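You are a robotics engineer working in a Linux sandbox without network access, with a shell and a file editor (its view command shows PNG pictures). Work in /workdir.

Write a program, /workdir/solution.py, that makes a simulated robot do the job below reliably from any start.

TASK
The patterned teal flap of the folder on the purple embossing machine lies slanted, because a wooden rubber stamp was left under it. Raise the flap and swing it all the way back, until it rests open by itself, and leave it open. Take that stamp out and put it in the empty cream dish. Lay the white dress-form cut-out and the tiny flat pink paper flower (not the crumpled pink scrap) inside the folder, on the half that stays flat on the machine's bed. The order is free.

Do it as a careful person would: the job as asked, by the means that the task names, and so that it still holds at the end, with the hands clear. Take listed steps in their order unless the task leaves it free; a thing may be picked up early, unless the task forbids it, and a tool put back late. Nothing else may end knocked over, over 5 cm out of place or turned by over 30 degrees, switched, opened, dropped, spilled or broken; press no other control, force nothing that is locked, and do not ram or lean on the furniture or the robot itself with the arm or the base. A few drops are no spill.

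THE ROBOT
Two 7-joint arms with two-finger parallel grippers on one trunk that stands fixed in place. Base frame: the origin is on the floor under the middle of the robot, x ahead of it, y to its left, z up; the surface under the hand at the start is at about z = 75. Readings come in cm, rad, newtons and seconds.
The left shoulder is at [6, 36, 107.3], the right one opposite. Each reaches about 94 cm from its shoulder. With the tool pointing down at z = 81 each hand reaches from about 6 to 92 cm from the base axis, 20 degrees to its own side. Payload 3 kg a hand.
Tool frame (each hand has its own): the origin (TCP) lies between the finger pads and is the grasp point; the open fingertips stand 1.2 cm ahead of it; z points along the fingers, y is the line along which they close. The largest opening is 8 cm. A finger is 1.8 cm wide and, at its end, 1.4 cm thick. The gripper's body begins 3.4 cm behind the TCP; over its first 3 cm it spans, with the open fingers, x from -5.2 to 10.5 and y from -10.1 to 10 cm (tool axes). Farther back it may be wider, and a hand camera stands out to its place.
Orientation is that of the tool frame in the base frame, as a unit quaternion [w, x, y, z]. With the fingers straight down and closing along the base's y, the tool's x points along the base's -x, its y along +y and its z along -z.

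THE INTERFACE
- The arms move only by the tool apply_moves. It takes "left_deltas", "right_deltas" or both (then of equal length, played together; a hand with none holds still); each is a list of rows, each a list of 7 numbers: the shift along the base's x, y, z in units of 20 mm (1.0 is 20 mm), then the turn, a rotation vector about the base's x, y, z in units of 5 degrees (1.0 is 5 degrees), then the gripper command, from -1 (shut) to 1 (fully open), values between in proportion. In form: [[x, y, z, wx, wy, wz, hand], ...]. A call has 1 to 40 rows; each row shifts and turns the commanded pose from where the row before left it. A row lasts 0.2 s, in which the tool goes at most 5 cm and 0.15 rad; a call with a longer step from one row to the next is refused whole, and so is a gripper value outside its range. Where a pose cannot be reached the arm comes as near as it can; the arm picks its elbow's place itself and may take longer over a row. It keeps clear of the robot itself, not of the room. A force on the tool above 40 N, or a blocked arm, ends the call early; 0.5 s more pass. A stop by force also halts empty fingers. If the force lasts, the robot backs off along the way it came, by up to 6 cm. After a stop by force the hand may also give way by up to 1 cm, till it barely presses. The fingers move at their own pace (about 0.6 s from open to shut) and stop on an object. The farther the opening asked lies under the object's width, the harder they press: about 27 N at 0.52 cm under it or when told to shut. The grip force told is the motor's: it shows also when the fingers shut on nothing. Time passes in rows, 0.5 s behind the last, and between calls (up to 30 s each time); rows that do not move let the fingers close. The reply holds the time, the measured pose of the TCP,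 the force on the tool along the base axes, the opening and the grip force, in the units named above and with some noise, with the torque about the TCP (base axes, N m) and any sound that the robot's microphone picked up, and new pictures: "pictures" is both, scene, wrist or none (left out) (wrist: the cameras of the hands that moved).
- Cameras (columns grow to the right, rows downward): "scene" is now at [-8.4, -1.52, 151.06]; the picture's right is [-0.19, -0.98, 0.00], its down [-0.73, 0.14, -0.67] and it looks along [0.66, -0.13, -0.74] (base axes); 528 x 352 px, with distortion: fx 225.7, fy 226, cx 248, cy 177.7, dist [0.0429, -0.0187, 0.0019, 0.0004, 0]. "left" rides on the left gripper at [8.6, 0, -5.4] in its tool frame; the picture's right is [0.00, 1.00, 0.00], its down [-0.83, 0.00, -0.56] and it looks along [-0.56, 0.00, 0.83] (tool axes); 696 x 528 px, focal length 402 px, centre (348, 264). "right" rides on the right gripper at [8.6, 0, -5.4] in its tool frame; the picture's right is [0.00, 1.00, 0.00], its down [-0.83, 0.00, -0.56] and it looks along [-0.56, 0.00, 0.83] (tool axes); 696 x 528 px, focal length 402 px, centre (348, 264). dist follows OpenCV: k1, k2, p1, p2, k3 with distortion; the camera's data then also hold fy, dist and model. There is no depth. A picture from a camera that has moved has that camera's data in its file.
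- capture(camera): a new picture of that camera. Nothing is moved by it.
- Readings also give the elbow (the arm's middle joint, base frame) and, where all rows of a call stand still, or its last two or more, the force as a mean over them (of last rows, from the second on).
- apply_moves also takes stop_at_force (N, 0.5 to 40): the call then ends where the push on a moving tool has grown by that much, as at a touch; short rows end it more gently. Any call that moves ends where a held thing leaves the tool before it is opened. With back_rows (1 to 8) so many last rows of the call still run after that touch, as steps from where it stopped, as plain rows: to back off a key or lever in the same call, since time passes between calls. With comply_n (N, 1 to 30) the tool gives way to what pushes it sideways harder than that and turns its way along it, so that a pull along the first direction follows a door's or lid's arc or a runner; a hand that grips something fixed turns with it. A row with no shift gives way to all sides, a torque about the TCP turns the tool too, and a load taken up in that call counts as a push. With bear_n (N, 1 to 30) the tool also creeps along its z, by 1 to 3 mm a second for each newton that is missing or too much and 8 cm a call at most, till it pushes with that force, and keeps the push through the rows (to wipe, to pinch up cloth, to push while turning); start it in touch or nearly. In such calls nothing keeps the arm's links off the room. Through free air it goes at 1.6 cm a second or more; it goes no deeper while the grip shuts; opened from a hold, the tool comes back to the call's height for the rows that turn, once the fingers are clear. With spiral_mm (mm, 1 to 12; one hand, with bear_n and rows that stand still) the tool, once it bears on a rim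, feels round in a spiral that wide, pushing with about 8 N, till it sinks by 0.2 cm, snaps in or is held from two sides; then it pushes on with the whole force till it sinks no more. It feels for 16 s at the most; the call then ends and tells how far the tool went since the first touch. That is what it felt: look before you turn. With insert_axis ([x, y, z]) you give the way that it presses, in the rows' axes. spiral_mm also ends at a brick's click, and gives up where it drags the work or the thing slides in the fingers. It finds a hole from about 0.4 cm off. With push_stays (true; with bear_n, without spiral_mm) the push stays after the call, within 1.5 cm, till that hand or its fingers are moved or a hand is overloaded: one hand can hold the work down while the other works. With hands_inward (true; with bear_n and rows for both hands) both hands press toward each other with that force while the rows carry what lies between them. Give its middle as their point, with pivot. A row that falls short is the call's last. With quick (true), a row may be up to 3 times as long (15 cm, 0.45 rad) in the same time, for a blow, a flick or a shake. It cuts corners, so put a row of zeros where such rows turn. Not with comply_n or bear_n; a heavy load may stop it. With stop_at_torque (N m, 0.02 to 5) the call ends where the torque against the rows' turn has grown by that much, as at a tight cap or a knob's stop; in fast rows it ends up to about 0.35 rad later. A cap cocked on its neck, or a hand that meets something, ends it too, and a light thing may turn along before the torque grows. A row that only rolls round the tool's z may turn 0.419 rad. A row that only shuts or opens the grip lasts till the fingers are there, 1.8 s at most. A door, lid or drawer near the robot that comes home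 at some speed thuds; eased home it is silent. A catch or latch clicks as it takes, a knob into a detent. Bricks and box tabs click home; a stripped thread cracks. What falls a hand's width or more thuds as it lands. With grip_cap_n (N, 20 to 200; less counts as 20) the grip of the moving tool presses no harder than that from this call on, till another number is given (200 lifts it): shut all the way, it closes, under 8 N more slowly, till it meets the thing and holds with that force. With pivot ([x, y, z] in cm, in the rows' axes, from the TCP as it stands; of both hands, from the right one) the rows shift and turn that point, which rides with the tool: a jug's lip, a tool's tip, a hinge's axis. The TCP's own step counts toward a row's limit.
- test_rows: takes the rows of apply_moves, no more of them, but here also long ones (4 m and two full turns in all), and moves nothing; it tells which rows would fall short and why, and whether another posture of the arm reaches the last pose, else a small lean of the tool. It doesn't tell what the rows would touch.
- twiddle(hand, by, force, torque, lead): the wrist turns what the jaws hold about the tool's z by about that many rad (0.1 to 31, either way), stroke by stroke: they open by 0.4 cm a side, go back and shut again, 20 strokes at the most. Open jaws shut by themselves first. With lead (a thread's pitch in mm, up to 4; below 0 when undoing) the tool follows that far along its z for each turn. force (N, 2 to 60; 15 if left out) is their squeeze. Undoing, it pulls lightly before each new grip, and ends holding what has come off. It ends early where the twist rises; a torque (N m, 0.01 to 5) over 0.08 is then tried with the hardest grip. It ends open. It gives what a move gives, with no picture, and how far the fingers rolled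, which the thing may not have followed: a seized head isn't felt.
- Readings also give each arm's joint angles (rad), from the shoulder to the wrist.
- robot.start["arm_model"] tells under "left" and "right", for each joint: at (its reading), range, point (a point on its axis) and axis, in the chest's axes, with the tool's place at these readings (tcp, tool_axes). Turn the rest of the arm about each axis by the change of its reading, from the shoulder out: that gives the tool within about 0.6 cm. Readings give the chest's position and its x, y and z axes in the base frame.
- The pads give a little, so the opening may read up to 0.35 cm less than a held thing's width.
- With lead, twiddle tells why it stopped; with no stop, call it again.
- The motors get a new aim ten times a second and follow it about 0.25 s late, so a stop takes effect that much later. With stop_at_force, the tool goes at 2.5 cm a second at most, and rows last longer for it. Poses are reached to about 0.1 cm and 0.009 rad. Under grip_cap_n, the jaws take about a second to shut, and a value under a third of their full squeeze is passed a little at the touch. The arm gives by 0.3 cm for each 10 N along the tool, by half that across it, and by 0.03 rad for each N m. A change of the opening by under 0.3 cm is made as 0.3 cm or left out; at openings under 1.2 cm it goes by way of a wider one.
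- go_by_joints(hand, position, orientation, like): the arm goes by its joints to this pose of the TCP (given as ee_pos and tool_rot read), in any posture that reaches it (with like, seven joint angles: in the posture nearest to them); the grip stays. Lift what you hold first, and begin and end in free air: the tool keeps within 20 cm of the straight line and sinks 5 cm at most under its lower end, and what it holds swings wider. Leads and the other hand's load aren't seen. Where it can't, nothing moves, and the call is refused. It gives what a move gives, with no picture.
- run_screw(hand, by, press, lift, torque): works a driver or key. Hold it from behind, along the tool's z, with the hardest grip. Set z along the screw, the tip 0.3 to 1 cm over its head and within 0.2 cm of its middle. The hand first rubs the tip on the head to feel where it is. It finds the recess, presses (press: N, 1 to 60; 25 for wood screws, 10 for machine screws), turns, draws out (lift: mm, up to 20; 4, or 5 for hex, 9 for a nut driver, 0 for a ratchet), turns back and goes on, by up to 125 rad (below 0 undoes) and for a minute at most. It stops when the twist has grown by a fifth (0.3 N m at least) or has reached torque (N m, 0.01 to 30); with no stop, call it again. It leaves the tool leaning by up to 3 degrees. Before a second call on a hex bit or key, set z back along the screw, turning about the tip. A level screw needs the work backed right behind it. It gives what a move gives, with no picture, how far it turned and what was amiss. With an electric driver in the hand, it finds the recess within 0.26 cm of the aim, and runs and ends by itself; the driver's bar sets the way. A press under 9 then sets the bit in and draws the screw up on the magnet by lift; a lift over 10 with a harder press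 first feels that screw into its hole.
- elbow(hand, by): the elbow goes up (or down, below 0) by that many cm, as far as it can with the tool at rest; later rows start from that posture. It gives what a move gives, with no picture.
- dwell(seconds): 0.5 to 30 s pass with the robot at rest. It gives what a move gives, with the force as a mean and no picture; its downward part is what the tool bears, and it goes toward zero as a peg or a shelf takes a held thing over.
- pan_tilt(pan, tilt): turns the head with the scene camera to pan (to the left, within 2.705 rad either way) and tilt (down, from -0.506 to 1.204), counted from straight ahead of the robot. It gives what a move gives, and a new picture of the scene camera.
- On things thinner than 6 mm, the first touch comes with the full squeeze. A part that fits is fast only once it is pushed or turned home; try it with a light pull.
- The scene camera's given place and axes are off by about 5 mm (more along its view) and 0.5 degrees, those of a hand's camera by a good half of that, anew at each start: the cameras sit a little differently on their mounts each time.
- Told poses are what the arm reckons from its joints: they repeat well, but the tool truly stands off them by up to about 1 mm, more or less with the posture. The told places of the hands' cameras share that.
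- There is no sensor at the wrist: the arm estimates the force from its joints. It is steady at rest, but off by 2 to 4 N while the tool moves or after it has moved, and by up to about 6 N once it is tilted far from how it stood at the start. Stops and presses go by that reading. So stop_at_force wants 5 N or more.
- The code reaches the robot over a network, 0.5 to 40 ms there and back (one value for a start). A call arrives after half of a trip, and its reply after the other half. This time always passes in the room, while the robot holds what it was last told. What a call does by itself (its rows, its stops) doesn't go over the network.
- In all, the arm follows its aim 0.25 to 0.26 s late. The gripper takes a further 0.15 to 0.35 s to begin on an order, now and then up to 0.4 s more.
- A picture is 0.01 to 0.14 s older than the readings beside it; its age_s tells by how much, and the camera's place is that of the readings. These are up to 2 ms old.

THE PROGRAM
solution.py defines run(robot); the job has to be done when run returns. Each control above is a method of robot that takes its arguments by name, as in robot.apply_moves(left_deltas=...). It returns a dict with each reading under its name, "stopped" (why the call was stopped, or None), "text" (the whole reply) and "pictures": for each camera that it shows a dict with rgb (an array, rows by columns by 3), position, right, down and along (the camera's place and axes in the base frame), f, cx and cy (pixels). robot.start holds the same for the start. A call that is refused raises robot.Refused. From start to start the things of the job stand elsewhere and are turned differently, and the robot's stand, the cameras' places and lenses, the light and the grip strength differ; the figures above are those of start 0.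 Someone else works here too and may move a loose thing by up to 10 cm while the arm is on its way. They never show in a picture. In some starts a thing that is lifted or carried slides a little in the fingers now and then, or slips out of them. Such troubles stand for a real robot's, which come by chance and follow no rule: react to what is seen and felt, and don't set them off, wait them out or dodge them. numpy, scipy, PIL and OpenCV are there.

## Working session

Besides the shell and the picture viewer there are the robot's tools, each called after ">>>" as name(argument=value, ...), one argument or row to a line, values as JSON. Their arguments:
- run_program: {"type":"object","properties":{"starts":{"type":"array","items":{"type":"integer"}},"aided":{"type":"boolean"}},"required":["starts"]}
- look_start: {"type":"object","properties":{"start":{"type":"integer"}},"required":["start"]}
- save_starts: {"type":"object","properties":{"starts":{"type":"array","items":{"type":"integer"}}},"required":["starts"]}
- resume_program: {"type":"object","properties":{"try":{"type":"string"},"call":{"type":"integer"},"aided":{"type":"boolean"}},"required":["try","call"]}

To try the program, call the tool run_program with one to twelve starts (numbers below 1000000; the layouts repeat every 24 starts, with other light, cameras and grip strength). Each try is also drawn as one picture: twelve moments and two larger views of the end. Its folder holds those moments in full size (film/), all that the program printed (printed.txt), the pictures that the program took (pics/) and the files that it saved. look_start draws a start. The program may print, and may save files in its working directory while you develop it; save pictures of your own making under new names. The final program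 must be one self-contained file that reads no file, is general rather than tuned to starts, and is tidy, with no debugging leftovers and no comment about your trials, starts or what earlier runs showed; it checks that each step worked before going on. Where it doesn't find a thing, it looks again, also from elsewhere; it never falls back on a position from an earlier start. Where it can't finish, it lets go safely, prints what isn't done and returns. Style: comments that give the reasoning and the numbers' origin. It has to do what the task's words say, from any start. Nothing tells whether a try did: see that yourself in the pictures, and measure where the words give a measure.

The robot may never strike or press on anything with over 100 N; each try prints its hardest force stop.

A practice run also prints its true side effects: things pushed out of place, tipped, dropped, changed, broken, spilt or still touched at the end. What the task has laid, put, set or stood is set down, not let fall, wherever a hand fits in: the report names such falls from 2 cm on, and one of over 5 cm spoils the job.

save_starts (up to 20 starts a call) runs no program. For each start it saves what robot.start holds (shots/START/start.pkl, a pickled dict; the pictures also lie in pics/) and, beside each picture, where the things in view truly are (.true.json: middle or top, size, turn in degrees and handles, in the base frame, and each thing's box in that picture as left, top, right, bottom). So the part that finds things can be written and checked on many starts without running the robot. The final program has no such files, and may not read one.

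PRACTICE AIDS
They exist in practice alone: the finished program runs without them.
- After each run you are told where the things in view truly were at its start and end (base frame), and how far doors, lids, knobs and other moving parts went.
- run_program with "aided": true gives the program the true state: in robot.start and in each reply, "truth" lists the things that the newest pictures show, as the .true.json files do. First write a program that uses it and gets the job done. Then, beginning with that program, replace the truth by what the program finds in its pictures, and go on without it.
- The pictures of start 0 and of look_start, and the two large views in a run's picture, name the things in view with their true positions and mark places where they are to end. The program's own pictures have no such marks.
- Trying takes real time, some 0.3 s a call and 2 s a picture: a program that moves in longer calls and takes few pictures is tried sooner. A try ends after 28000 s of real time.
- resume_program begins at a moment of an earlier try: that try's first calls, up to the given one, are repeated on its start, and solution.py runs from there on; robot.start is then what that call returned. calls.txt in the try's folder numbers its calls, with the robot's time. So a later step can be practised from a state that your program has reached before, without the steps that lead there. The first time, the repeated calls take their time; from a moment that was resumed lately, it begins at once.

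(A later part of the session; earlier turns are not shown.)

```bash
cd /workdir; cat src/5_job.py
```

```text
# ---------------------------------------------------------------- the job

class Job:
    """Looks, does the first thing that is still to do, and looks again, till nothing is left. So each
    step is checked, and whatever slipped, was moved or fell back is simply done once more."""

    TRIES = 10      # for each step
    # Where the hand takes its pictures (place from the hinge's middle, lean). The first two show
    # the desk from places 15 cm apart, for heights; the third shows all of the folder.
    SURVEY = (((-23.0, -12.0, 101.0), -14.0), ((-19.0, 2.0, 101.0), -12.0), ((-12.0, -5.0, 99.0), -5.0))
    # For a thing that they miss: close over the bed, which may glare from afar, and round about.
    SEARCH = (((-7.0, -8.0, 96.0), -18.0), ((-10.0, 9.0, 100.0), -14.0), ((-28.0, 6.0, 96.0), -14.0),
              ((-28.0, -18.0, 96.0), -14.0), ((-10.0, -20.0, 100.0), -14.0), ((-20.0, -6.0, 92.0), -5.0))

    def __init__(self, robot):
        self.arms = Arms(robot)
        self.room = Room(self.arms)
        self.eyes = Eyes(robot, self.arms, self.room)
        self.plan = Planner(self.arms, self.room)
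        self.views = []
        self.stamp = None
        self.last_held = {}     # where the hand last had each thing
        self.fallen = set()
        self.missed = np.zeros(3)   # where a thing was last aimed at in vain
        self.tries = Counter()
        self.left = ["open the flap", "put the stamp in the dish", "lay the dress form", "lay the flower"]

    def run(self):
        """A dead end may be a mere error of seeing, so the job is given up only at the third."""
        self.find_machine()
        dead_ends = 0
        while True:
            try:
                step = self.next_step()
                if step is None:
                    return
                step()
            except GiveUp:
                dead_ends += 1
                if dead_ends == 3:
                    raise
            self.survey()

    def next_step(self):
        """Judges the newest views. Returns what to do next, or None when all is done."""
        flap = self.room.machine.flap
        if flap < 70.0:         # it hides the stamp, and would fall back from here
            self.tick("open the flap", False)
            return partial(self.swing, FLAP_UPRIGHT)
        stamp = self.stamp or self.search("stamp")
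        flap_open = self.tick("open the flap", flap > FLAP_OPEN - 10.0)
        if not self.tick("put the stamp in the dish", self.room.in_dish(stamp) and abs(stamp.pitch) < 25.0):
            return partial(self.move_stamp, stamp)
        if not flap_open:
            return partial(self.swing, FLAP_OPEN)
        form = self.search("form")
        if not self.tick("lay the dress form", self.in_folder(form)):
            flower = self.eyes.find("flower", self.views)
            return partial(self.fetch, form, "folder", footprint(flower) if flower and self.in_folder(flower) else ())
        flower = self.search("flower")
        apart = cKDTree(footprint(form)).query(flower.foot)[0] > 0.7
        if not self.tick("lay the flower", self.in_folder(flower) and apart):
            return partial(self.fetch, flower, "folder", footprint(form))
        return None

    def tick(self, task, done):
        self.left = [other for other in self.left if other != task] + ([] if done else [task])
        return done

    def attempt(self, step):
        self.tries[step] += 1
        if self.tries[step] > self.TRIES:
            raise GiveUp(f"{self.TRIES} tries with the {step} failed")

    def in_folder(self, thing):
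        """Whether all of its outline lies on the flat half, give or take the 2 mm that seeing errs by."""
        along, across, height = self.room.machine.to_local(footprint(thing)).T
        return (height.min() > BED - 0.1 and np.abs(along).max() < FLAP_HALF + 0.2
                and -FLAP_WIDTH - 0.2 < across.min() and across.max() < -0.4)

    # ------------------------------------------------------------ getting about

    @staticmethod
    def parking(hand):
        """High and drawn back to the hand's own side, clear of the other arm's work."""
        side = 1 if hand == "left" else -1
        return make_pose((46.0, 30.0 * side, 104.0), -42.0 * side, 12.0)

    def go(self, hand, goal):
        start = self.arms.pose(hand)
        if np.abs(start - goal).max() < 0.5:
            return True
        path = [goal] if self.room.machine is None else self.plan.route(hand, start, goal)
        return bool(path) and self.arms.arrives(hand, path)

    def travel(self, hand, goal):
        """Takes the empty, open hand to a pose, with the other one out of its way. Tells whether it got there."""
        other = HANDS[1 - HANDS.index(hand)]
        self.go(other, self.parking(other))
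        if self.arms.opening[hand] < OPEN:
            self.arms.grip(hand, OPEN)
        if hand in self.arms.cramped and self.go(hand, self.parking(hand)):
            self.arms.uncramp(hand)
        return self.go(hand, goal)

    def let_go(self):
        """Sets down what a hand still holds, straight below it, and takes both hands away."""
        for hand in HANDS:
            if self.arms.opening[hand] < 1.0:
                self.set_down(hand, self.arms.pose(hand), self.arms.pose(hand)[2] - TABLE, self.arms.width(hand))
            self.go(hand, self.parking(hand))

    # ------------------------------------------------------------ looking

    def view_from(self, place, lean):
        machine = self.room.machine
        pose = make_pose(machine.to_base(place), machine.yaw, lean)
        middle = machine.to_base([0.0, -FLAP_WIDTH / 2, 0.0])
        near, far = HANDS if middle[1] < 0 else HANDS[::-1]
        hand = near if self.arms.reaches(near, pose) or not self.arms.reaches(far, pose) else far
        self.travel(hand, pose)
        return self.eyes.look(hand)     # a picture from short of the pose is good too

    def find_machine(self):
        """The teal folder is looked for in the first pictures, then along the desk from their height."""
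        guess = self.eyes.rough_machine(self.eyes.first_views)
        for x, y in itertools.product((55.0, 40.0, 68.0), (-5.0, 25.0, -35.0)):
            if guess is None:
                hand = "left" if y > 0 else "right"
                self.travel(hand, make_pose((x, y, 108.0), 0.0, -8.0))
                guess = self.eyes.rough_machine([self.eyes.look(hand)])
        if guess is None:
            raise GiveUp("the teal folder is not to be seen")
        self.room.machine = guess
        for _ in range(3):
            views = [self.view_from(*station) for station in self.SURVEY]
            self.room.machine, share = fit_machine(views, self.eyes.rough_machine(views) or guess, fixed=False)
            if share > 0.6 and np.hypot(self.room.machine.x - guess.x, self.room.machine.y - guess.y) < 6.0:
                return self.survey(views)
            guess = self.room.machine
        raise GiveUp("the teal patch does not have the folder's shape")

    def survey(self, views=None):
        """Measures the flap, and finds the dish, the stamp and whatever else stands about."""
        room = self.room
        self.views = views or [self.view_from(*station) for station in self.SURVEY]
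        room.machine, _ = fit_machine(self.views, room.machine, fixed=True)
        for view in self.views:
            view.hide(folder_sheets(room.machine)[1], 3)
        # The open flap may have come down over the filled dish; then neither dish nor stamp need be seen again.
        covered = room.machine.flap > 120.0 and self.stamp and room.in_dish(self.stamp)
        dish = self.eyes.find("dish", self.views) if covered else self.search("dish")
        if dish:
            room.dish = dish.foot[:2]
        desk = room.machine.to_base([-14.0, -6.0, TABLE])
        room.set_clutter(raised_points(self.views[1], self.views[::2], desk, 32.0))
        self.stamp = self.locate("stamp") or (self.stamp if covered and room.in_dish(self.stamp) else None)
        if self.stamp:
            room.unclutter(self.stamp)

    def locate(self, name):
        """A thing that has fallen may have bounced, and may lie any way up; the flower looks much the same then."""
        usual = self.eyes.find(name, self.views)
        if name not in self.fallen or name == "flower" or usual and usual.fit > 0.45:     # toppled, they fit by less
            return usual
        tumbled = self.eyes.find_tumbled(name, self.views, self.last_held[name], 18.0 if name == "stamp" else 10.0)
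        if tumbled:     # two pictures from closer by, in front of the flap, settle its height and attitude
            a, b, _ = self.room.machine.to_local(tumbled.middle())
            close = [self.view_from((min(a, -15.0), b + side, 87.0), 0.0) for side in (-5.0, 5.0)]
            tumbled = self.eyes.find_tumbled(name, self.views + close, tumbled.middle(), 1.5)
        if usual and tumbled:
            apart = np.linalg.norm(usual.middle() - tumbled.middle())
            if apart < 0.8 and not tumbled.pitch or apart > 4.0 and usual.fit > tumbled.fit:
                return usual
        return tumbled or usual

    def search(self, name):
        """In the survey's views, then from elsewhere; last, in case it has toppled from the hand."""
        thing = self.locate(name)
        for station in self.SEARCH:
            thing = thing or self.eyes.find(name, [self.view_from(*station)])
        if thing is None and name in self.last_held:
            self.fallen.add(name)
            thing = self.locate(name)
        if thing is None:
            raise GiveUp(f"the {name} is not to be seen")
        if thing.tumbled or name == "stamp":
            self.room.unclutter(thing)
        return thing

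    # ------------------------------------------------------------ the flap

    def swing(self, angle):
        """Takes the flap's free edge between the fingers, without pinching it, and leads it round."""
        self.attempt("flap")
        plan = self.plan.swing(angle)
        if plan is None:
            raise GiveUp("no hand gets at the flap's edge")
        hand, before, arc, after, askew = plan
        arms = self.arms
        if not self.travel(hand, before):
            return
        arms.grip(hand, self.plan.FLAP_GAP)
        if arms.move(hand, arc[:1], step=1.0, stop_at_force=10.0):
            arms.move(hand, [before], step=1.0)
            return
        for first in range(0, len(arc) - 1, 6):
            # The narrowest gap in which the flap lies askew with 0.4 cm of play on either side.
            slant = np.radians(askew[first:first + 7].max())
            arms.grip(hand, max(1.4, 2 * (TIP * np.sin(slant) + 0.4) / np.cos(slant)))
            if arms.move(hand, arc[first + 1:first + 7], step=1.2, stop_at_force=15.0):
                after = shifted(arms.pose(hand), -5.0 * axes_of(arms.pose(hand))[:, 2])
                break
        arms.grip(hand, 3.5)
        arms.move(hand, [after], step=1.0)

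    # ------------------------------------------------------------ the loose things

    def move_stamp(self, stamp):
        """The upright flap may be in the way at the stamp, the open one at the dish. If neither lets one
        grip do it, or the stamp has toppled, it is first set down on the bed, where it is easier to get at."""
        machine = self.room.machine
        other = FLAP_UPRIGHT if machine.flap > 120.0 else FLAP_OPEN
        for goal, flap in itertools.product(("dish", "folder"), (machine.flap, other)):
            self.room.machine = replace(machine, flap=flap)
            grasp = self.plan.fetch(stamp, goal, ())
            self.room.machine = machine
            if grasp:
                return self.swing(flap) if flap == other else self.fetch(stamp, goal, ())
        return self.drag(stamp)

    def fetch(self, thing, goal, taken):
        """Takes the thing to the "dish" or the "folder", clear of the points in `taken`."""
        leaning = thing.name == "form" and thing.pitch      # pinched aslant, its thin edge catches in a pad
        grasp = None if leaning else self.plan.fetch(thing, goal, taken)
        if grasp is None:
            return self.drag(thing)
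        self.attempt(thing.name)
        grasp = self.aim(grasp)
        if grasp:
            if self.pick(grasp):
                if not thing.tumbled:
                    self.fallen.discard(thing.name)
                self.deliver(grasp, goal, taken)
            self.last_held[thing.name] = self.arms.pose(grasp.hand)[:3]

    def drag(self, thing):
        """What the fingers do not fit round is drawn into the open under their tips, slowly, so that they
        follow it down. It may come only part of the way; then this is done again."""
        self.attempt(thing.name)
        plan = self.plan.drag(thing)
        if plan is None:
            raise GiveUp(f"no hand gets at the {thing.name}")
        hand, pose, shift = plan
        arms = self.arms
        if self.travel(hand, shifted(pose, self.plan.HOVER * UP)):
            arms.grip(hand, 0.0)
            self.touch_down(hand, pose, 3.0)
            arms.move(hand, [shifted(arms.pose(hand), shift)], step=0.13, bear_n=8.0)
            self.last_held[thing.name] = arms.pose(hand)[:3]
            arms.move(hand, [at_height(arms.pose(hand), pose[2] + self.plan.HOVER)], step=1.0)
            arms.grip(hand, OPEN)

    def aim(self, grasp):
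        """Looks at the thing from just over the grasp, and corrects that. If it is not seen there, it may
        have been moved: None. But if the next survey finds it at the same place, it is merely hidden."""
        old = grasp.thing
        if not self.travel(grasp.hand, shifted(grasp.pose, self.plan.HOVER * UP)):
            return None
        if old.tumbled:         # it has just been seen from close by
            return grasp
        new = self.eyes.find(old.name, [self.eyes.look(grasp.hand)])
        if new and np.linalg.norm(new.foot - old.foot) < 0.8:
            turn = 0.0 if old.name == "flower" else wrap(new.yaw - old.yaw, 180.0)
            if abs(turn) <= 8.0:
                return replace(grasp, pose=grasp.pose + np.array([*(new.foot - old.foot), turn, 0.0, 0.0]), thing=new)
        hidden = np.linalg.norm(old.foot - self.missed) < 0.5
        self.missed = old.foot
        return grasp if hidden else None

    def touch_down(self, hand, pose, beyond):
        """Down to a touch, or to `beyond` cm under the pose; tells how far over the pose it ends. The
        force reading drifts, so a touch well over the pose counts only when it is felt there twice.
        From a touch the hand goes 1 mm back: fingers that move while they press on something jam."""
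        arms, felt = self.arms, np.inf
        if arms.pose(hand)[2] > pose[2] + 1.5:
            arms.move(hand, [shifted(pose, 1.2 * UP)], step=1.0, stop_at_force=10.0)
        while arms.move(hand, [shifted(pose, -beyond * UP)], step=0.1, stop_at_force=TOUCH):
            before, felt = felt, arms.pose(hand)[2]
            arms.move(hand, [at_height(pose, felt + 0.1)])
            if felt < pose[2] + 0.3 or felt > before - 0.2:
                break
        return arms.pose(hand)[2] - pose[2]

    def pick(self, grasp):
        """Tells whether the fingers have closed on something of the thing's width."""
        arms, hand, stamp = self.arms, grasp.hand, grasp.thing.name == "stamp"
        arms.grip(hand, grasp.opening)
        # Paper is taken where the fingertips touch its support. A leaning piece has none under it, and
        # is kept at the tips too: higher up, a thin edge may stay caught in a pad.
        beyond = 0.0 if stamp else 0.3 if grasp.thing.tumbled else 1.5
        if self.touch_down(hand, grasp.pose, beyond) < 0.8:
            if grasp.thing.face_down:       # its petals slope like a roof; only the base, over them, can be pinched
                arms.move(hand, [shifted(arms.pose(hand), 0.27 * UP)])
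                arms.grip(hand, FLOWER_BASE - 0.05, grip_cap_n=20)
                return True
            arms.grip(hand, 0.0, grip_cap_n=200 if stamp else 20)       # paper gets the lightest grip
            if abs(arms.width(hand) - grasp.width) < 0.9 and not arms.readings["stopped"]:
                return True
            arms.grip(hand, grasp.opening)
        arms.move(hand, [shifted(grasp.pose, self.plan.HOVER * UP)], step=2.0)
        self.plan.failed.append(grasp.pose)
        return False

    def deliver(self, grasp, goal, taken):
        """Carries the thing to its place. If the way is barred, it goes back to where it was taken."""
        arms, hand = self.arms, grasp.hand
        width, trail = arms.width(hand), [arms.pose(hand)]
        for _ in range(3):
            _, pose, path = self.plan.put(grasp, arms.pose(hand), goal, taken)
            if path is None:
                break
            for via in path:
                arrived = arms.arrives(hand, [via], step=1.0 if via is path[0] else 2.0)
                if not arrived:                         # fingers that have lost their thing need time to shut
                    arms.grip(hand, arms.opening[hand])
                    break
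                trail.append(via)
            if arms.width(hand) < 0.6 * width:          # it slipped out; the next survey finds it
                self.fallen.add(grasp.thing.name)
                arms.move(hand, [shifted(arms.pose(hand), 4.0 * UP)])
                return arms.grip(hand, OPEN)
            if not arrived:
                break
            if goal == "folder":
                return self.strip(hand, pose) if grasp.thing.face_down else self.set_down(hand, pose, 0.8, width)
            dish = self.eyes.find("dish", [self.eyes.look(hand, grasp.load)])
            shift = np.zeros(2) if dish is None else dish.foot[:2] - self.room.dish
            self.room.dish = self.room.dish + shift
            if np.linalg.norm(shift) < 0.6:
                return self.set_down(hand, shifted(pose, (*shift, 0.0)), 0.5 * grasp.thing.tumbled, width)
        self.plan.failed.append(grasp.pose)
        arms.move(hand, trail[:0:-1] or trail, step=2.0)
        return self.set_down(hand, trail[0], 0.3, width)

    def set_down(self, hand, pose, beyond, width):
        """Opens by just 1 cm, so as to shove nothing, and goes straight up."""
        self.touch_down(hand, pose, beyond)
        self.arms.grip(hand, width + 1.0)
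        here = self.arms.pose(hand)
        self.arms.move(hand, [shifted(here, 2.0 * UP), shifted(here, 5.0 * UP)], step=1.0)

    def strip(self, hand, pose):
        """The face-down flower tends to stay caught in a pad. So it is pressed on the bed, with about
        8 N, while the fingers open, till the camera shows it lying there."""
        arms = self.arms
        pinch = arms.opening[hand]
        for _ in range(3):
            arms.grip(hand, pinch)
            self.touch_down(hand, pose, 0.8)
            arms.move(hand, [shifted(arms.pose(hand), -0.4 * UP)], step=0.3)
            arms.grip(hand, 3.5, grip_cap_n=200)
            arms.move(hand, [shifted(pose, self.plan.HOVER * UP)], step=1.0)
            if self.eyes.find("flower", [self.eyes.look(hand)]):
                break


def run(robot):
    job = Job(robot)
    try:
        job.run()
        print("Done: the flap lies open, the stamp is in the dish, the form and the flower are in the folder.")
    except (GiveUp, robot.Refused) as reason:
        print(f"Stopped, because {reason}. Not done, or not confirmed: {'; '.join(job.left)}.")
    job.let_go()
```

>>> resume_program(
  try="060_start123",
  call=201,
  aided=true,
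)

```text
start 123: the program ran to its end; ended at 608 s after 30 calls; force stops 0; side effects: none; picture: runs/061_start123/film.png
truly, at the start (base frame, cm): embossing folder lid middle [86.1, -12.2, 81.4], turned to 20.5 degrees (shut 0.0, open 150.0); rubber stamp middle [85.9, -15.5, 80.2], turned -90.0 degrees; dish top [78.1, 3.6, 75.7], turned -176.0 degrees; chipboard dress form middle [61.8, -15.0, 75.2], turned -90.0 degrees; embossing folder top [85.9, -12.5, 78.9], turned -90.0 degrees; paper flower middle [61.0, -7.0, 75.3], turned -90.0 degrees; card strip middle [65.5, -23.5, 75.0], turned -86.0 degrees; punch lever middle [71.8, -32.5, 80.6], turned to -0.0 degrees (shut 0.0, open 20.0); bead tub middle [63.0, 4.0, 77.8], turned -90.0 degrees; punch ram middle [71.5, -32.5, 78.6], slid to -0.0 (shut 0.0, open 1.6); circle punch middle [68.5, -34.5, 77.5], turned -90.0 degrees; card blank middle [45.0, -55.0, 75.0], turned -90.0 degrees; bead dish middle [78.1, 3.6, 76.6], turned -176.0 degrees
truly, at the end (base frame, cm): embossing folder lid middle [86.1, -0.1, 82.4], turned to 150.0 degrees (shut 0.0, open 150.0); rubber stamp middle [78.0, 3.8, 77.4], turned 67.0 degrees; dish top [78.1, 3.6, 75.7], turned -175.0 degrees; chipboard dress form middle [83.9, -15.3, 79.0], turned -90.0 degrees; embossing folder top [85.9, -12.5, 78.9], turned -90.0 degrees; paper flower middle [82.1, -10.0, 79.1], turned -29.0 degrees; punch lever middle [71.8, -32.5, 80.6], turned to -0.0 degrees (shut 0.0, open 20.0); card strip middle [65.5, -23.5, 75.0], turned -86.0 degrees; punch ram middle [71.5, -32.5, 78.6], slid to -0.0 (shut 0.0, open 1.6); circle punch middle [68.5, -34.5, 77.5], turned -90.0 degrees; card blank middle [45.0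, -55.0, 75.0], turned -90.0 degrees; paper pad middle [66.4, -50.4, 75.2], turned -110.0 degrees; bead tub middle [63.0, 4.0, 77.8], turned -90.0 degrees; card kit pack middle [71.2, -47.9, 75.6], turned -110.0 degrees
truly, parts that move: embossing folder lid turns from 0 (shut) to 150 (open) degrees: 20.5 at the start, 20.5 to 150 on the way, 150 at the end; punch lever turns from 0 (shut) to 20 (open) degrees: -0 at the start, -0 to -0 on the way, -0 at the end; punch ram slides from 0 (shut) to 16 (open) mm: -0 at the start, -0 to -0 on the way, -0 at the end; embosser bed slides from 0 (shut) to 228 (open) mm: -0 at the start, -0 to -0 on the way, 0 at the end; embosser crank turns from 0 (shut) to 360 (open) degrees: -0 at the start, -0 to -0 on the way, 0 at the end; embosser roller turns from 0 (shut) to 360 (open) degrees: -0 at the start, -0 to -0 on the way, 0 at the end
DONE {'flower': 1}
```

>>> resume_program(
  try="060_start132",
  call=149,
  aided=true,
)

```text
start 132: the program ran to its end; ended at 655 s after 88 calls; force stops 0; side effects: none; picture: runs/062_start132/film.png
truly, at the start (base frame, cm): embossing folder lid middle [76.1, -2.2, 81.4], turned to 20.5 degrees (shut 0.0, open 150.0); rubber stamp middle [75.9, -5.5, 80.2], turned -90.0 degrees; dish top [66.3, 15.1, 75.7], turned -125.0 degrees; chipboard dress form middle [51.8, -5.0, 75.2], turned -90.0 degrees; embossing folder top [75.9, -2.5, 78.9], turned -90.0 degrees; paper flower middle [51.0, 3.0, 75.3], turned -90.0 degrees; punch lever middle [61.8, -22.5, 80.6], turned to -0.0 degrees (shut 0.0, open 20.0); circle punch middle [58.5, -24.5, 77.5], turned -90.0 degrees; card strip middle [55.5, -13.5, 75.0], turned -86.0 degrees; card kit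 pack middle [61.2, -37.9, 75.6], turned -110.0 degrees; paper pad middle [56.4, -40.4, 75.2], turned -110.0 degrees; cream rosette middle [68.6, -37.7, 76.7]; blush rosette middle [72.2, -41.0, 78.6]; crumpled paper scrap middle [75.4, -18.8, 76.0]; powder jar lid middle [72.8, -42.0, 77.6], turned -90.0 degrees; bead dish middle [66.3, 15.1, 76.6], turned -125.0 degrees
truly, at the end (base frame, cm): embossing folder lid middle [76.1, 9.9, 82.4], turned to 150.0 degrees (shut 0.0, open 150.0); rubber stamp middle [66.4, 15.1, 77.4], turned -45.0 degrees; dish top [66.3, 15.1, 75.7], turned -125.0 degrees; chipboard dress form middle [74.3, -5.1, 79.0], turned -89.0 degrees; embossing folder top [75.9, -2.5, 78.9], turned -90.0 degrees; paper flower middle [72.2, -0.1, 79.1], turned -76.0 degrees; punch lever middle [61.8, -22.5, 80.6], turned to -0.0 degrees (shut 0.0, open 20.0); punch ram middle [61.5, -22.5, 78.6], slid to -0.0 (shut 0.0, open 1.6); bead tub middle [53.0, 14.0, 77.8], turned -90.0 degrees; circle punch middle [58.5, -24.5, 77.5], turned -90.0 degrees; paper pad middle [56.4, -40.4, 75.2], turned -110.0 degrees; card kit pack middle [61.2, -37.9, 75.6], turned -110.0 degrees; card blank middle [35.0, -45.0, 75.0], turned -90.0 degrees; card strip middle [55.3, -13.6, 75.0], turned -86.0 degrees; cream rosette middle [68.6, -37.7, 76.7]; bead dish middle [66.3, 15.1, 76.6], turned -125.0 degrees
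truly, parts that move: embossing folder lid turns from 0 (shut) to 150 (open) degrees: 20.5 at the start, 19.3 to 150 on the way, 150 at the end; punch lever turns from 0 (shut) to 20 (open) degrees: -0 at the start, -0 to -0 on the way, -0 at the end; embosser bed slides from 0 (shut) to 228 (open) mm: -0 at the start, -0 to -0 on the way, 0 at the end; embosser roller turns from 0 (shut) to 360 (open) degrees: -0 at the start, -0 to -0 on the way, 0 at the end; embosser crank turns from 0 (shut) to 360 (open) degrees: -0 at the start, -0 to -0 on the way, 0 at the end; punch ram slides from 0 (shut) to 16 (open) mm: -0 at the start, -0 to -0 on the way, -0 at the end
DONE {'form': 3, 'flower': 1}
```

```bash
cd /workdir; bash build.sh; awk 'length>120{print FILENAME": "FNR}' solution.py; grep -n "step_gap" solution.py; cat src/1_head.py src/2_arms.py
```

```text
1451 ../solution.py
"""Open the embossing folder, put the stamp in the dish, lay the dress form and the flower inside.

The flap's hinge has enough friction to hold it near upright, and fully open the flap can overhang
the dish. So the flap is first stood upright, then the stamp is moved, then the flap is eased down
to its stop, and last the two paper things are laid on the flat half.

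Lengths are in cm, angles in degrees. A hand's pose is [x, y, z, yaw, tilt_x, tilt_y]: fingers
down and closing along y, turned by yaw about the vertical, then tilted by that rotation vector.
"""
import itertools
from collections import Counter
from contextlib import suppress
from dataclasses import dataclass, replace
from functools import partial

import cv2
import numpy as np
from scipy import ndimage, optimize
from scipy.spatial import cKDTree
from scipy.spatial.transform import Rotation

HANDS = ("right", "left")
UP = np.array([0.0, 0.0, 1.0])

# The arm, from robot.start["arm_model"]: upper arm and forearm span 71.9 cm at most (1 cm is
# kept in reserve); the wrist lies 20.7 cm behind the TCP and 8.8 cm off the tool's axis.
ARM_SPAN, WRIST_BACK, WRIST_OFF = 70.9, 20.7, 8.8
TIP = 1.2                       # the fingertips stand this far ahead of the TCP
OPEN = 8.0                      # largest opening
TOUCH = 6.0                     # N; just over the error of the force reading

# Sizes of the things, measured by triangulation in the hand cameras' pictures.
TABLE = 75.0
PLATFORM = TABLE + 2.6          # the machine's white base
BED = TABLE + 3.9               # top of the folder's flat half
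HINGE = BED + 0.1
FLAP_HALF, FLAP_WIDTH = 7.75, 13.0      # half its length along the hinge; hinge to free edge
FLAP_UPRIGHT, FLAP_OPEN = 101.0, 150.0  # friction holds it from 76 to 104; its stop is at 150
DISH_RADIUS, DISH_RIM = 4.5, TABLE + 3.1
# The machine as boxes (along the hinge, across it to the left, height) from the hinge's middle.
MACHINE_BOXES = (
    ((-10.0, 32.5), (-16.2, 3.0), (TABLE, PLATFORM)),       # platform
    ((-8.8, 9.0), (-14.2, 1.0), (TABLE, BED)),              # bed with the flat half
    ((8.3, 17.0), (-16.8, 3.6), (TABLE, TABLE + 12.7)),     # roller housing
    ((10.5, 14.5), (-25.0, -16.8), (TABLE + 7, TABLE + 17)),  # crank
)


class GiveUp(Exception):
    """A step cannot be done; the message says which."""


def turn_z(angle):
    c, s = np.cos(np.radians(angle)), np.sin(np.radians(angle))
    return np.array([[c, -s, 0.0], [s, c, 0.0], [0.0, 0.0, 1.0]])


def unit(vector):
    return vector / np.linalg.norm(vector)


def wrap(angle, period=360.0):
    return (angle + period / 2) % period - period / 2


def make_pose(point, yaw=0.0, lean=0.0, side=0.0):
    """A pose whose fingers lean away from the hand's camera by `lean`, and toward the tool's y by `side`."""
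    return np.array([*point, yaw, *(turn_z(yaw) @ [side, -lean, 0.0])[:2]])


def axes_of(pose):
    tilt = Rotation.from_rotvec([pose[4], pose[5], 0.0], degrees=True).as_matrix()
    return tilt @ turn_z(pose[3]) @ np.diag([-1.0, 1.0, -1.0])


def shifted(pose, shift):
    return pose + np.array([*shift, 0.0, 0.0, 0.0])


def at_height(pose, z):
    return shifted(pose, (0.0, 0.0, z - pose[2]))


def steps_along(path, step, turn):
    """The poses of a path, cut into steps of at most `step` cm and `turn` degrees."""
    poses = [path[0]]
    for a, b in zip(path, path[1:]):
        angle = abs(b[3] - a[3]) + np.linalg.norm(b[4:] - a[4:])
        n = max(1, int(np.ceil(max(np.linalg.norm(b[:3] - a[:3]) / step, angle / turn))))
        poses += [a + (b - a) * k / n for k in range(1, n + 1)]
    return poses


@dataclass
class Machine:
    """Where the middle of the hinge is, which way it runs, and how far the flap is open."""
    x: float
    y: float
    yaw: float
    flap: float

    def to_base(self, points):
        return np.asarray(points, float) @ turn_z(self.yaw).T + [self.x, self.y, 0.0]

    def to_local(self, points):
        return (np.asarray(points, float) - [self.x, self.y, 0.0]) @ turn_z(self.yaw)

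    def on_flap(self, along, radius, angle=None):
        angle = np.radians(self.flap if angle is None else angle)
        return self.to_base([along, -radius * np.cos(angle), HINGE + radius * np.sin(angle)])


@dataclass
class Thing:
    """A loose thing: the middle of its underside, the heading of its length, its size, and how well it
    fitted the pictures. One that has tumbled may lie with its front end raised by any `pitch`."""
    name: str
    foot: np.ndarray
    yaw: float
    size: tuple
    fit: float
    tumbled: bool = False
    pitch: float = 0.0
    face_down: bool = False     # of the flower

    def axes(self):
        return Rotation.from_euler("ZY", [self.yaw, -self.pitch], degrees=True).as_matrix()

    def middle(self):
        return self.foot + self.axes()[:, 2] * self.size[2] / 2

    def box(self):
        length, breadth, height = self.size
        return (-length / 2, length / 2), (-breadth / 2, breadth / 2), (0.0, height)

    def skin(self):
        return self.foot + box_skin(*self.box()) @ self.axes().T


# ---------------------------------------------------------------- moving the arms

class Arms:
    """Moves the hands through poses and keeps the newest readings."""

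    def __init__(self, robot):
        self.robot = robot
        self.readings = robot.start
        self.opening = {hand: OPEN for hand in HANDS}
        self.first_joints = {hand: robot.start[hand + "_joint angles"] for hand in HANDS}
        self.cramped = set()    # arms that have fallen short of a pose, as with a joint at its end
        chest = np.array(robot.start["chest position"])
        self.shoulder = {hand: chest + robot.start["arm_model"][hand]["point"][0] for hand in HANDS}

    def pose(self, hand):
        w, x, y, z = self.readings[hand + "_tool_rot"]
        return self.pose_with(hand, self.readings[hand + "_ee_pos"], Rotation.from_quat([x, y, z, w]).as_matrix())

    def pose_with(self, hand, point, axes):
        tilt = Rotation.align_vectors([axes[:, 2]], [-UP])[0]
        closing = tilt.inv().apply(axes[:, 1])
        yaw = self.unwound(hand, np.degrees(np.arctan2(-closing[0], closing[1])))
        return np.array([*point, yaw, *tilt.as_rotvec(degrees=True)[:2]])

    def width(self, hand):
        return self.readings[hand + "_grip_width"]

    @staticmethod
    def unwound(hand, yaw):
        """The last joint turns from -209 to 119 degrees, mirrored between the arms: this is yaw
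        counted the way round that the joint can go."""
        middle = 70.0 if hand == "right" else -70.0
        return middle + wrap(yaw - middle)

    def wrist(self, hand, pose):
        along = axes_of(pose)[:, 2]
        behind = pose[:3] - WRIST_BACK * along
        out = behind - self.shoulder[hand]
        out -= (out @ along) * along
        return behind - WRIST_OFF * out / np.linalg.norm(out)

    def reaches(self, hand, pose):
        arm = self.wrist(hand, pose) - self.shoulder[hand]
        twist = (pose[3] - np.degrees(np.arctan2(arm[1], arm[0]))) * (1 if hand == "right" else -1)
        return 30.0 < np.linalg.norm(arm) < ARM_SPAN and -95.0 < twist < 185.0

    def move(self, hand, path, step=3.0, **options):
        """Goes through the poses at `step` cm a row. Returns why it stopped early, or None."""
        poses = steps_along([self.pose(hand), *path], step, turn=7.0)
        rows = []
        for a, b in zip(poses, poses[1:]):
            turn = Rotation.from_matrix(axes_of(b) @ axes_of(a).T).as_rotvec(degrees=True)
            rows.append([*(b[:3] - a[:3]) / 2.0, *turn / 5.0])
        for first in range(0, len(rows), 40):
            if self._send(hand, rows[first:first + 40], **options):
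                break
        return self.readings["stopped"]

    def arrives(self, hand, path, step=3.0):
        """Moves, and tells whether the hand has come to the path's end."""
        if self.move(hand, path, step):
            return False
        short = np.linalg.norm((self.pose(hand) - path[-1])[:3]) > 1.0
        if short:
            self.cramped.add(hand)
        return not short

    def uncramp(self, hand):
        """Brings the joints back toward their first posture. The tool ends where it is, but needs free air."""
        self.cramped.discard(hand)
        with suppress(self.robot.Refused):
            self.readings = self.robot.go_by_joints(
                hand=hand, position=self.readings[hand + "_ee_pos"], orientation=self.readings[hand + "_tool_rot"],
                like=self.first_joints[hand])

    def grip(self, hand, opening, **options):
        self.opening[hand] = float(np.clip(opening, 0.0, OPEN))
        self._send(hand, [[0.0] * 6] * 3, **options)

    def _send(self, hand, rows, **options):
        command = self.opening[hand] / 4.0 - 1.0
        rows = [[float(v) for v in row] + [command] for row in rows]
        self.readings = self.robot.apply_moves(**{hand + "_deltas": rows}, **options)
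        return self.readings["stopped"]


# ---------------------------------------------------------------- keeping clear

def box_skin(x, y, z, spacing=0.8):
    """Points on the faces of a box."""
    ticks = [np.linspace(low, high, int(np.ceil((high - low) / spacing)) + 1) for low, high in (x, y, z)]
    grid = np.stack(np.meshgrid(*ticks, indexing="ij"), -1)
    skin = np.ones(grid.shape[:3], bool)
    skin[1:-1, 1:-1, 1:-1] = False
    return grid[skin]


def box_distance(points, box):
    low, high = np.array(box).T
    over = np.maximum(low - points, points - high)
    return np.linalg.norm(np.maximum(over, 0.0), axis=-1) + np.minimum(over.max(-1), 0.0)


def finger_boxes(opening):
    """Pad and shank of each finger, in the tool's axes."""
    parts = (((0.0, 1.4), (-0.9, TIP)), ((0.4, 2.6), (-3.4, -0.9)))
    return [((-0.95, 0.95), tuple(sorted(side * (opening / 2 + y) for y in ys)), z)
            for side in (-1, 1) for ys, z in parts]


# The gripper in its own axes, within the given bounds, as the other hand's camera shows it.
GRIPPER = np.vstack([box_skin(*box) for box in (
    ((-2.2, 2.2), (-10.1, 10.1), (-6.0, -3.4)),     # body, slim near the fingers
    ((-3.1, 3.1), (-10.3, 10.3), (-10.5, -6.0)),
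    ((-4.5, 4.5), (-4.5, 4.5), (-17.0, -10.5)),     # flange
    ((-5.2, -2.8), (-1.6, 1.6), (-8.3, -3.4)),      # box on its back
    ((7.0, 10.6), (-1.6, 1.6), (-8.0, -3.4)),       # camera
    ((3.1, 7.0), (-1.0, 1.0), (-9.5, -5.5)),        # camera bracket
)])
WRIST_RADIUS = 7.0


class Room:
    """What a hand has to keep clear of: table, machine, flap, dish and whatever else stands about."""

    def __init__(self, arms):
        self.arms = arms
        self.machine = None
        self.dish = None
        self.clutter = cKDTree(np.zeros((0, 3)))

    def set_clutter(self, points):
        """Keeps the raised points that are not of the machine or the dish, as columns."""
        unknown = self.distance(points, self.machine, skip=("table", "clutter")) > 1.5
        unknown &= box_distance(self.machine.to_local(points)[:, :2], MACHINE_BOXES[0][:2]) > 1.5
        unknown &= np.linalg.norm(points[:, :2] - self.dish, axis=1) > DISH_RADIUS + 1.5
        tops = np.unique(np.round(points[unknown] * 2) / 2, axis=0)
        columns = np.vstack([tops - drop * UP for drop in range(10)])
        self.clutter = cKDTree(columns[columns[:, 2] >= TABLE])

    def unclutter(self, thing):
        """A thing that is to be taken is no obstacle."""
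        own = (self.clutter.data - thing.middle()) @ turn_z(thing.yaw)
        self.clutter = cKDTree(self.clutter.data[box_distance(own[:, :2], thing.box()[:2]) > 2.5])

    def distance(self, points, machine, skip=()):
        local = machine.to_local(points)
        gaps = [box_distance(local, box) for box in MACHINE_BOXES[2 if "bed" in skip else 0:]]
        if "table" not in skip:
            gaps.append(points[:, 2] - TABLE)
        if "flap" not in skip:
            c, s = np.cos(np.radians(machine.flap)), np.sin(np.radians(machine.flap))
            in_flap = (local - HINGE * UP) @ np.array([[1, 0, 0], [0, -c, s], [0, s, c]]).T
            gaps.append(box_distance(in_flap, ((-FLAP_HALF, FLAP_HALF), (0, FLAP_WIDTH), (-0.1, 0.1))))
            gaps.append(box_distance(in_flap, ((-1.7, 1.7), (0, FLAP_WIDTH + 0.9), (-0.1, 0.2))))
        if self.dish is not None and "dish" not in skip:
            out, over = np.linalg.norm(points[:, :2] - self.dish, axis=1) - DISH_RADIUS, points[:, 2] - DISH_RIM
            gaps.append(np.hypot(np.maximum(out, 0), np.maximum(over, 0)) + np.minimum(np.maximum(out, over), 0))
        if "clutter" not in skip:       # it counts 1 cm larger than seen
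            gaps.append(self.clutter.query(points, distance_upper_bound=4.0)[0] - 1.0)
        return np.min(gaps, axis=0)

    def doubt(self, points):
        """Plain or clear parts show no edges: of the bead tub, 5.5 cm high, only the beads may be seen. This
        is how deep the points go into the space up to 3 cm beside seen clutter and 7 cm over the table."""
        low = points[points[:, 2] < TABLE + 7.0]
        beside = self.clutter.query(low * (1, 1, 0) + TABLE * UP, distance_upper_bound=3.0)[0]
        return np.minimum(3.0 - beside, TABLE + 7.0 - low[:, 2]).max(initial=0.0)

    def in_dish(self, thing):
        return self.dish is not None and np.linalg.norm(thing.middle()[:2] - self.dish) < DISH_RADIUS - 2.5

    def risk(self, hand, path, opening, wanted, least=0.7, load=None, touch=(), machine=None):
        """The cost of passing close to things: 40 for each cm that the least gap along the path is under
        `wanted`, 100 for each cm of doubt. It is infinite out of reach, and for a gap under `least`, which
        covers the error of what is seen and of the hand's shape. `load` holds points of a carried thing
        in the tool's axes; `touch` names what fingers and load may meet."""
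        machine = machine or self.machine
        poses = steps_along(path, step=2.0, turn=10.0)
        if not all(self.arms.reaches(hand, pose) for pose in poses):
            return np.inf
        fingers = np.vstack([box_skin(*box) for box in finger_boxes(opening)] + ([] if load is None else [load]))
        gap, doubt = wanted, 0.0
        for pose in poses[::-1]:
            body, ends = (points @ axes_of(pose).T + pose[:3] for points in (GRIPPER, fingers))
            gap = min(gap, self.distance(body, machine).min(), self.distance(ends, machine, touch).min(),
                      self.distance(self.arms.wrist(hand, pose)[None], machine)[0] - WRIST_RADIUS)
            if gap < least:
                return np.inf
            doubt = max(doubt, self.doubt(body), self.doubt(ends))
        return 40 * (wanted - gap) + 100 * doubt


def best_option(options, risk):
    """Of (cost, option) pairs, the one that is cheapest with its risk added; (inf, None) if none will do."""
    best, best_cost = None, np.inf
    for cost, option in sorted(options, key=lambda pair: pair[0]):
        if cost >= best_cost:
            break
        cost += risk(option)
        if cost < best_cost:
            best, best_cost = option, cost
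    return best_cost, best
```

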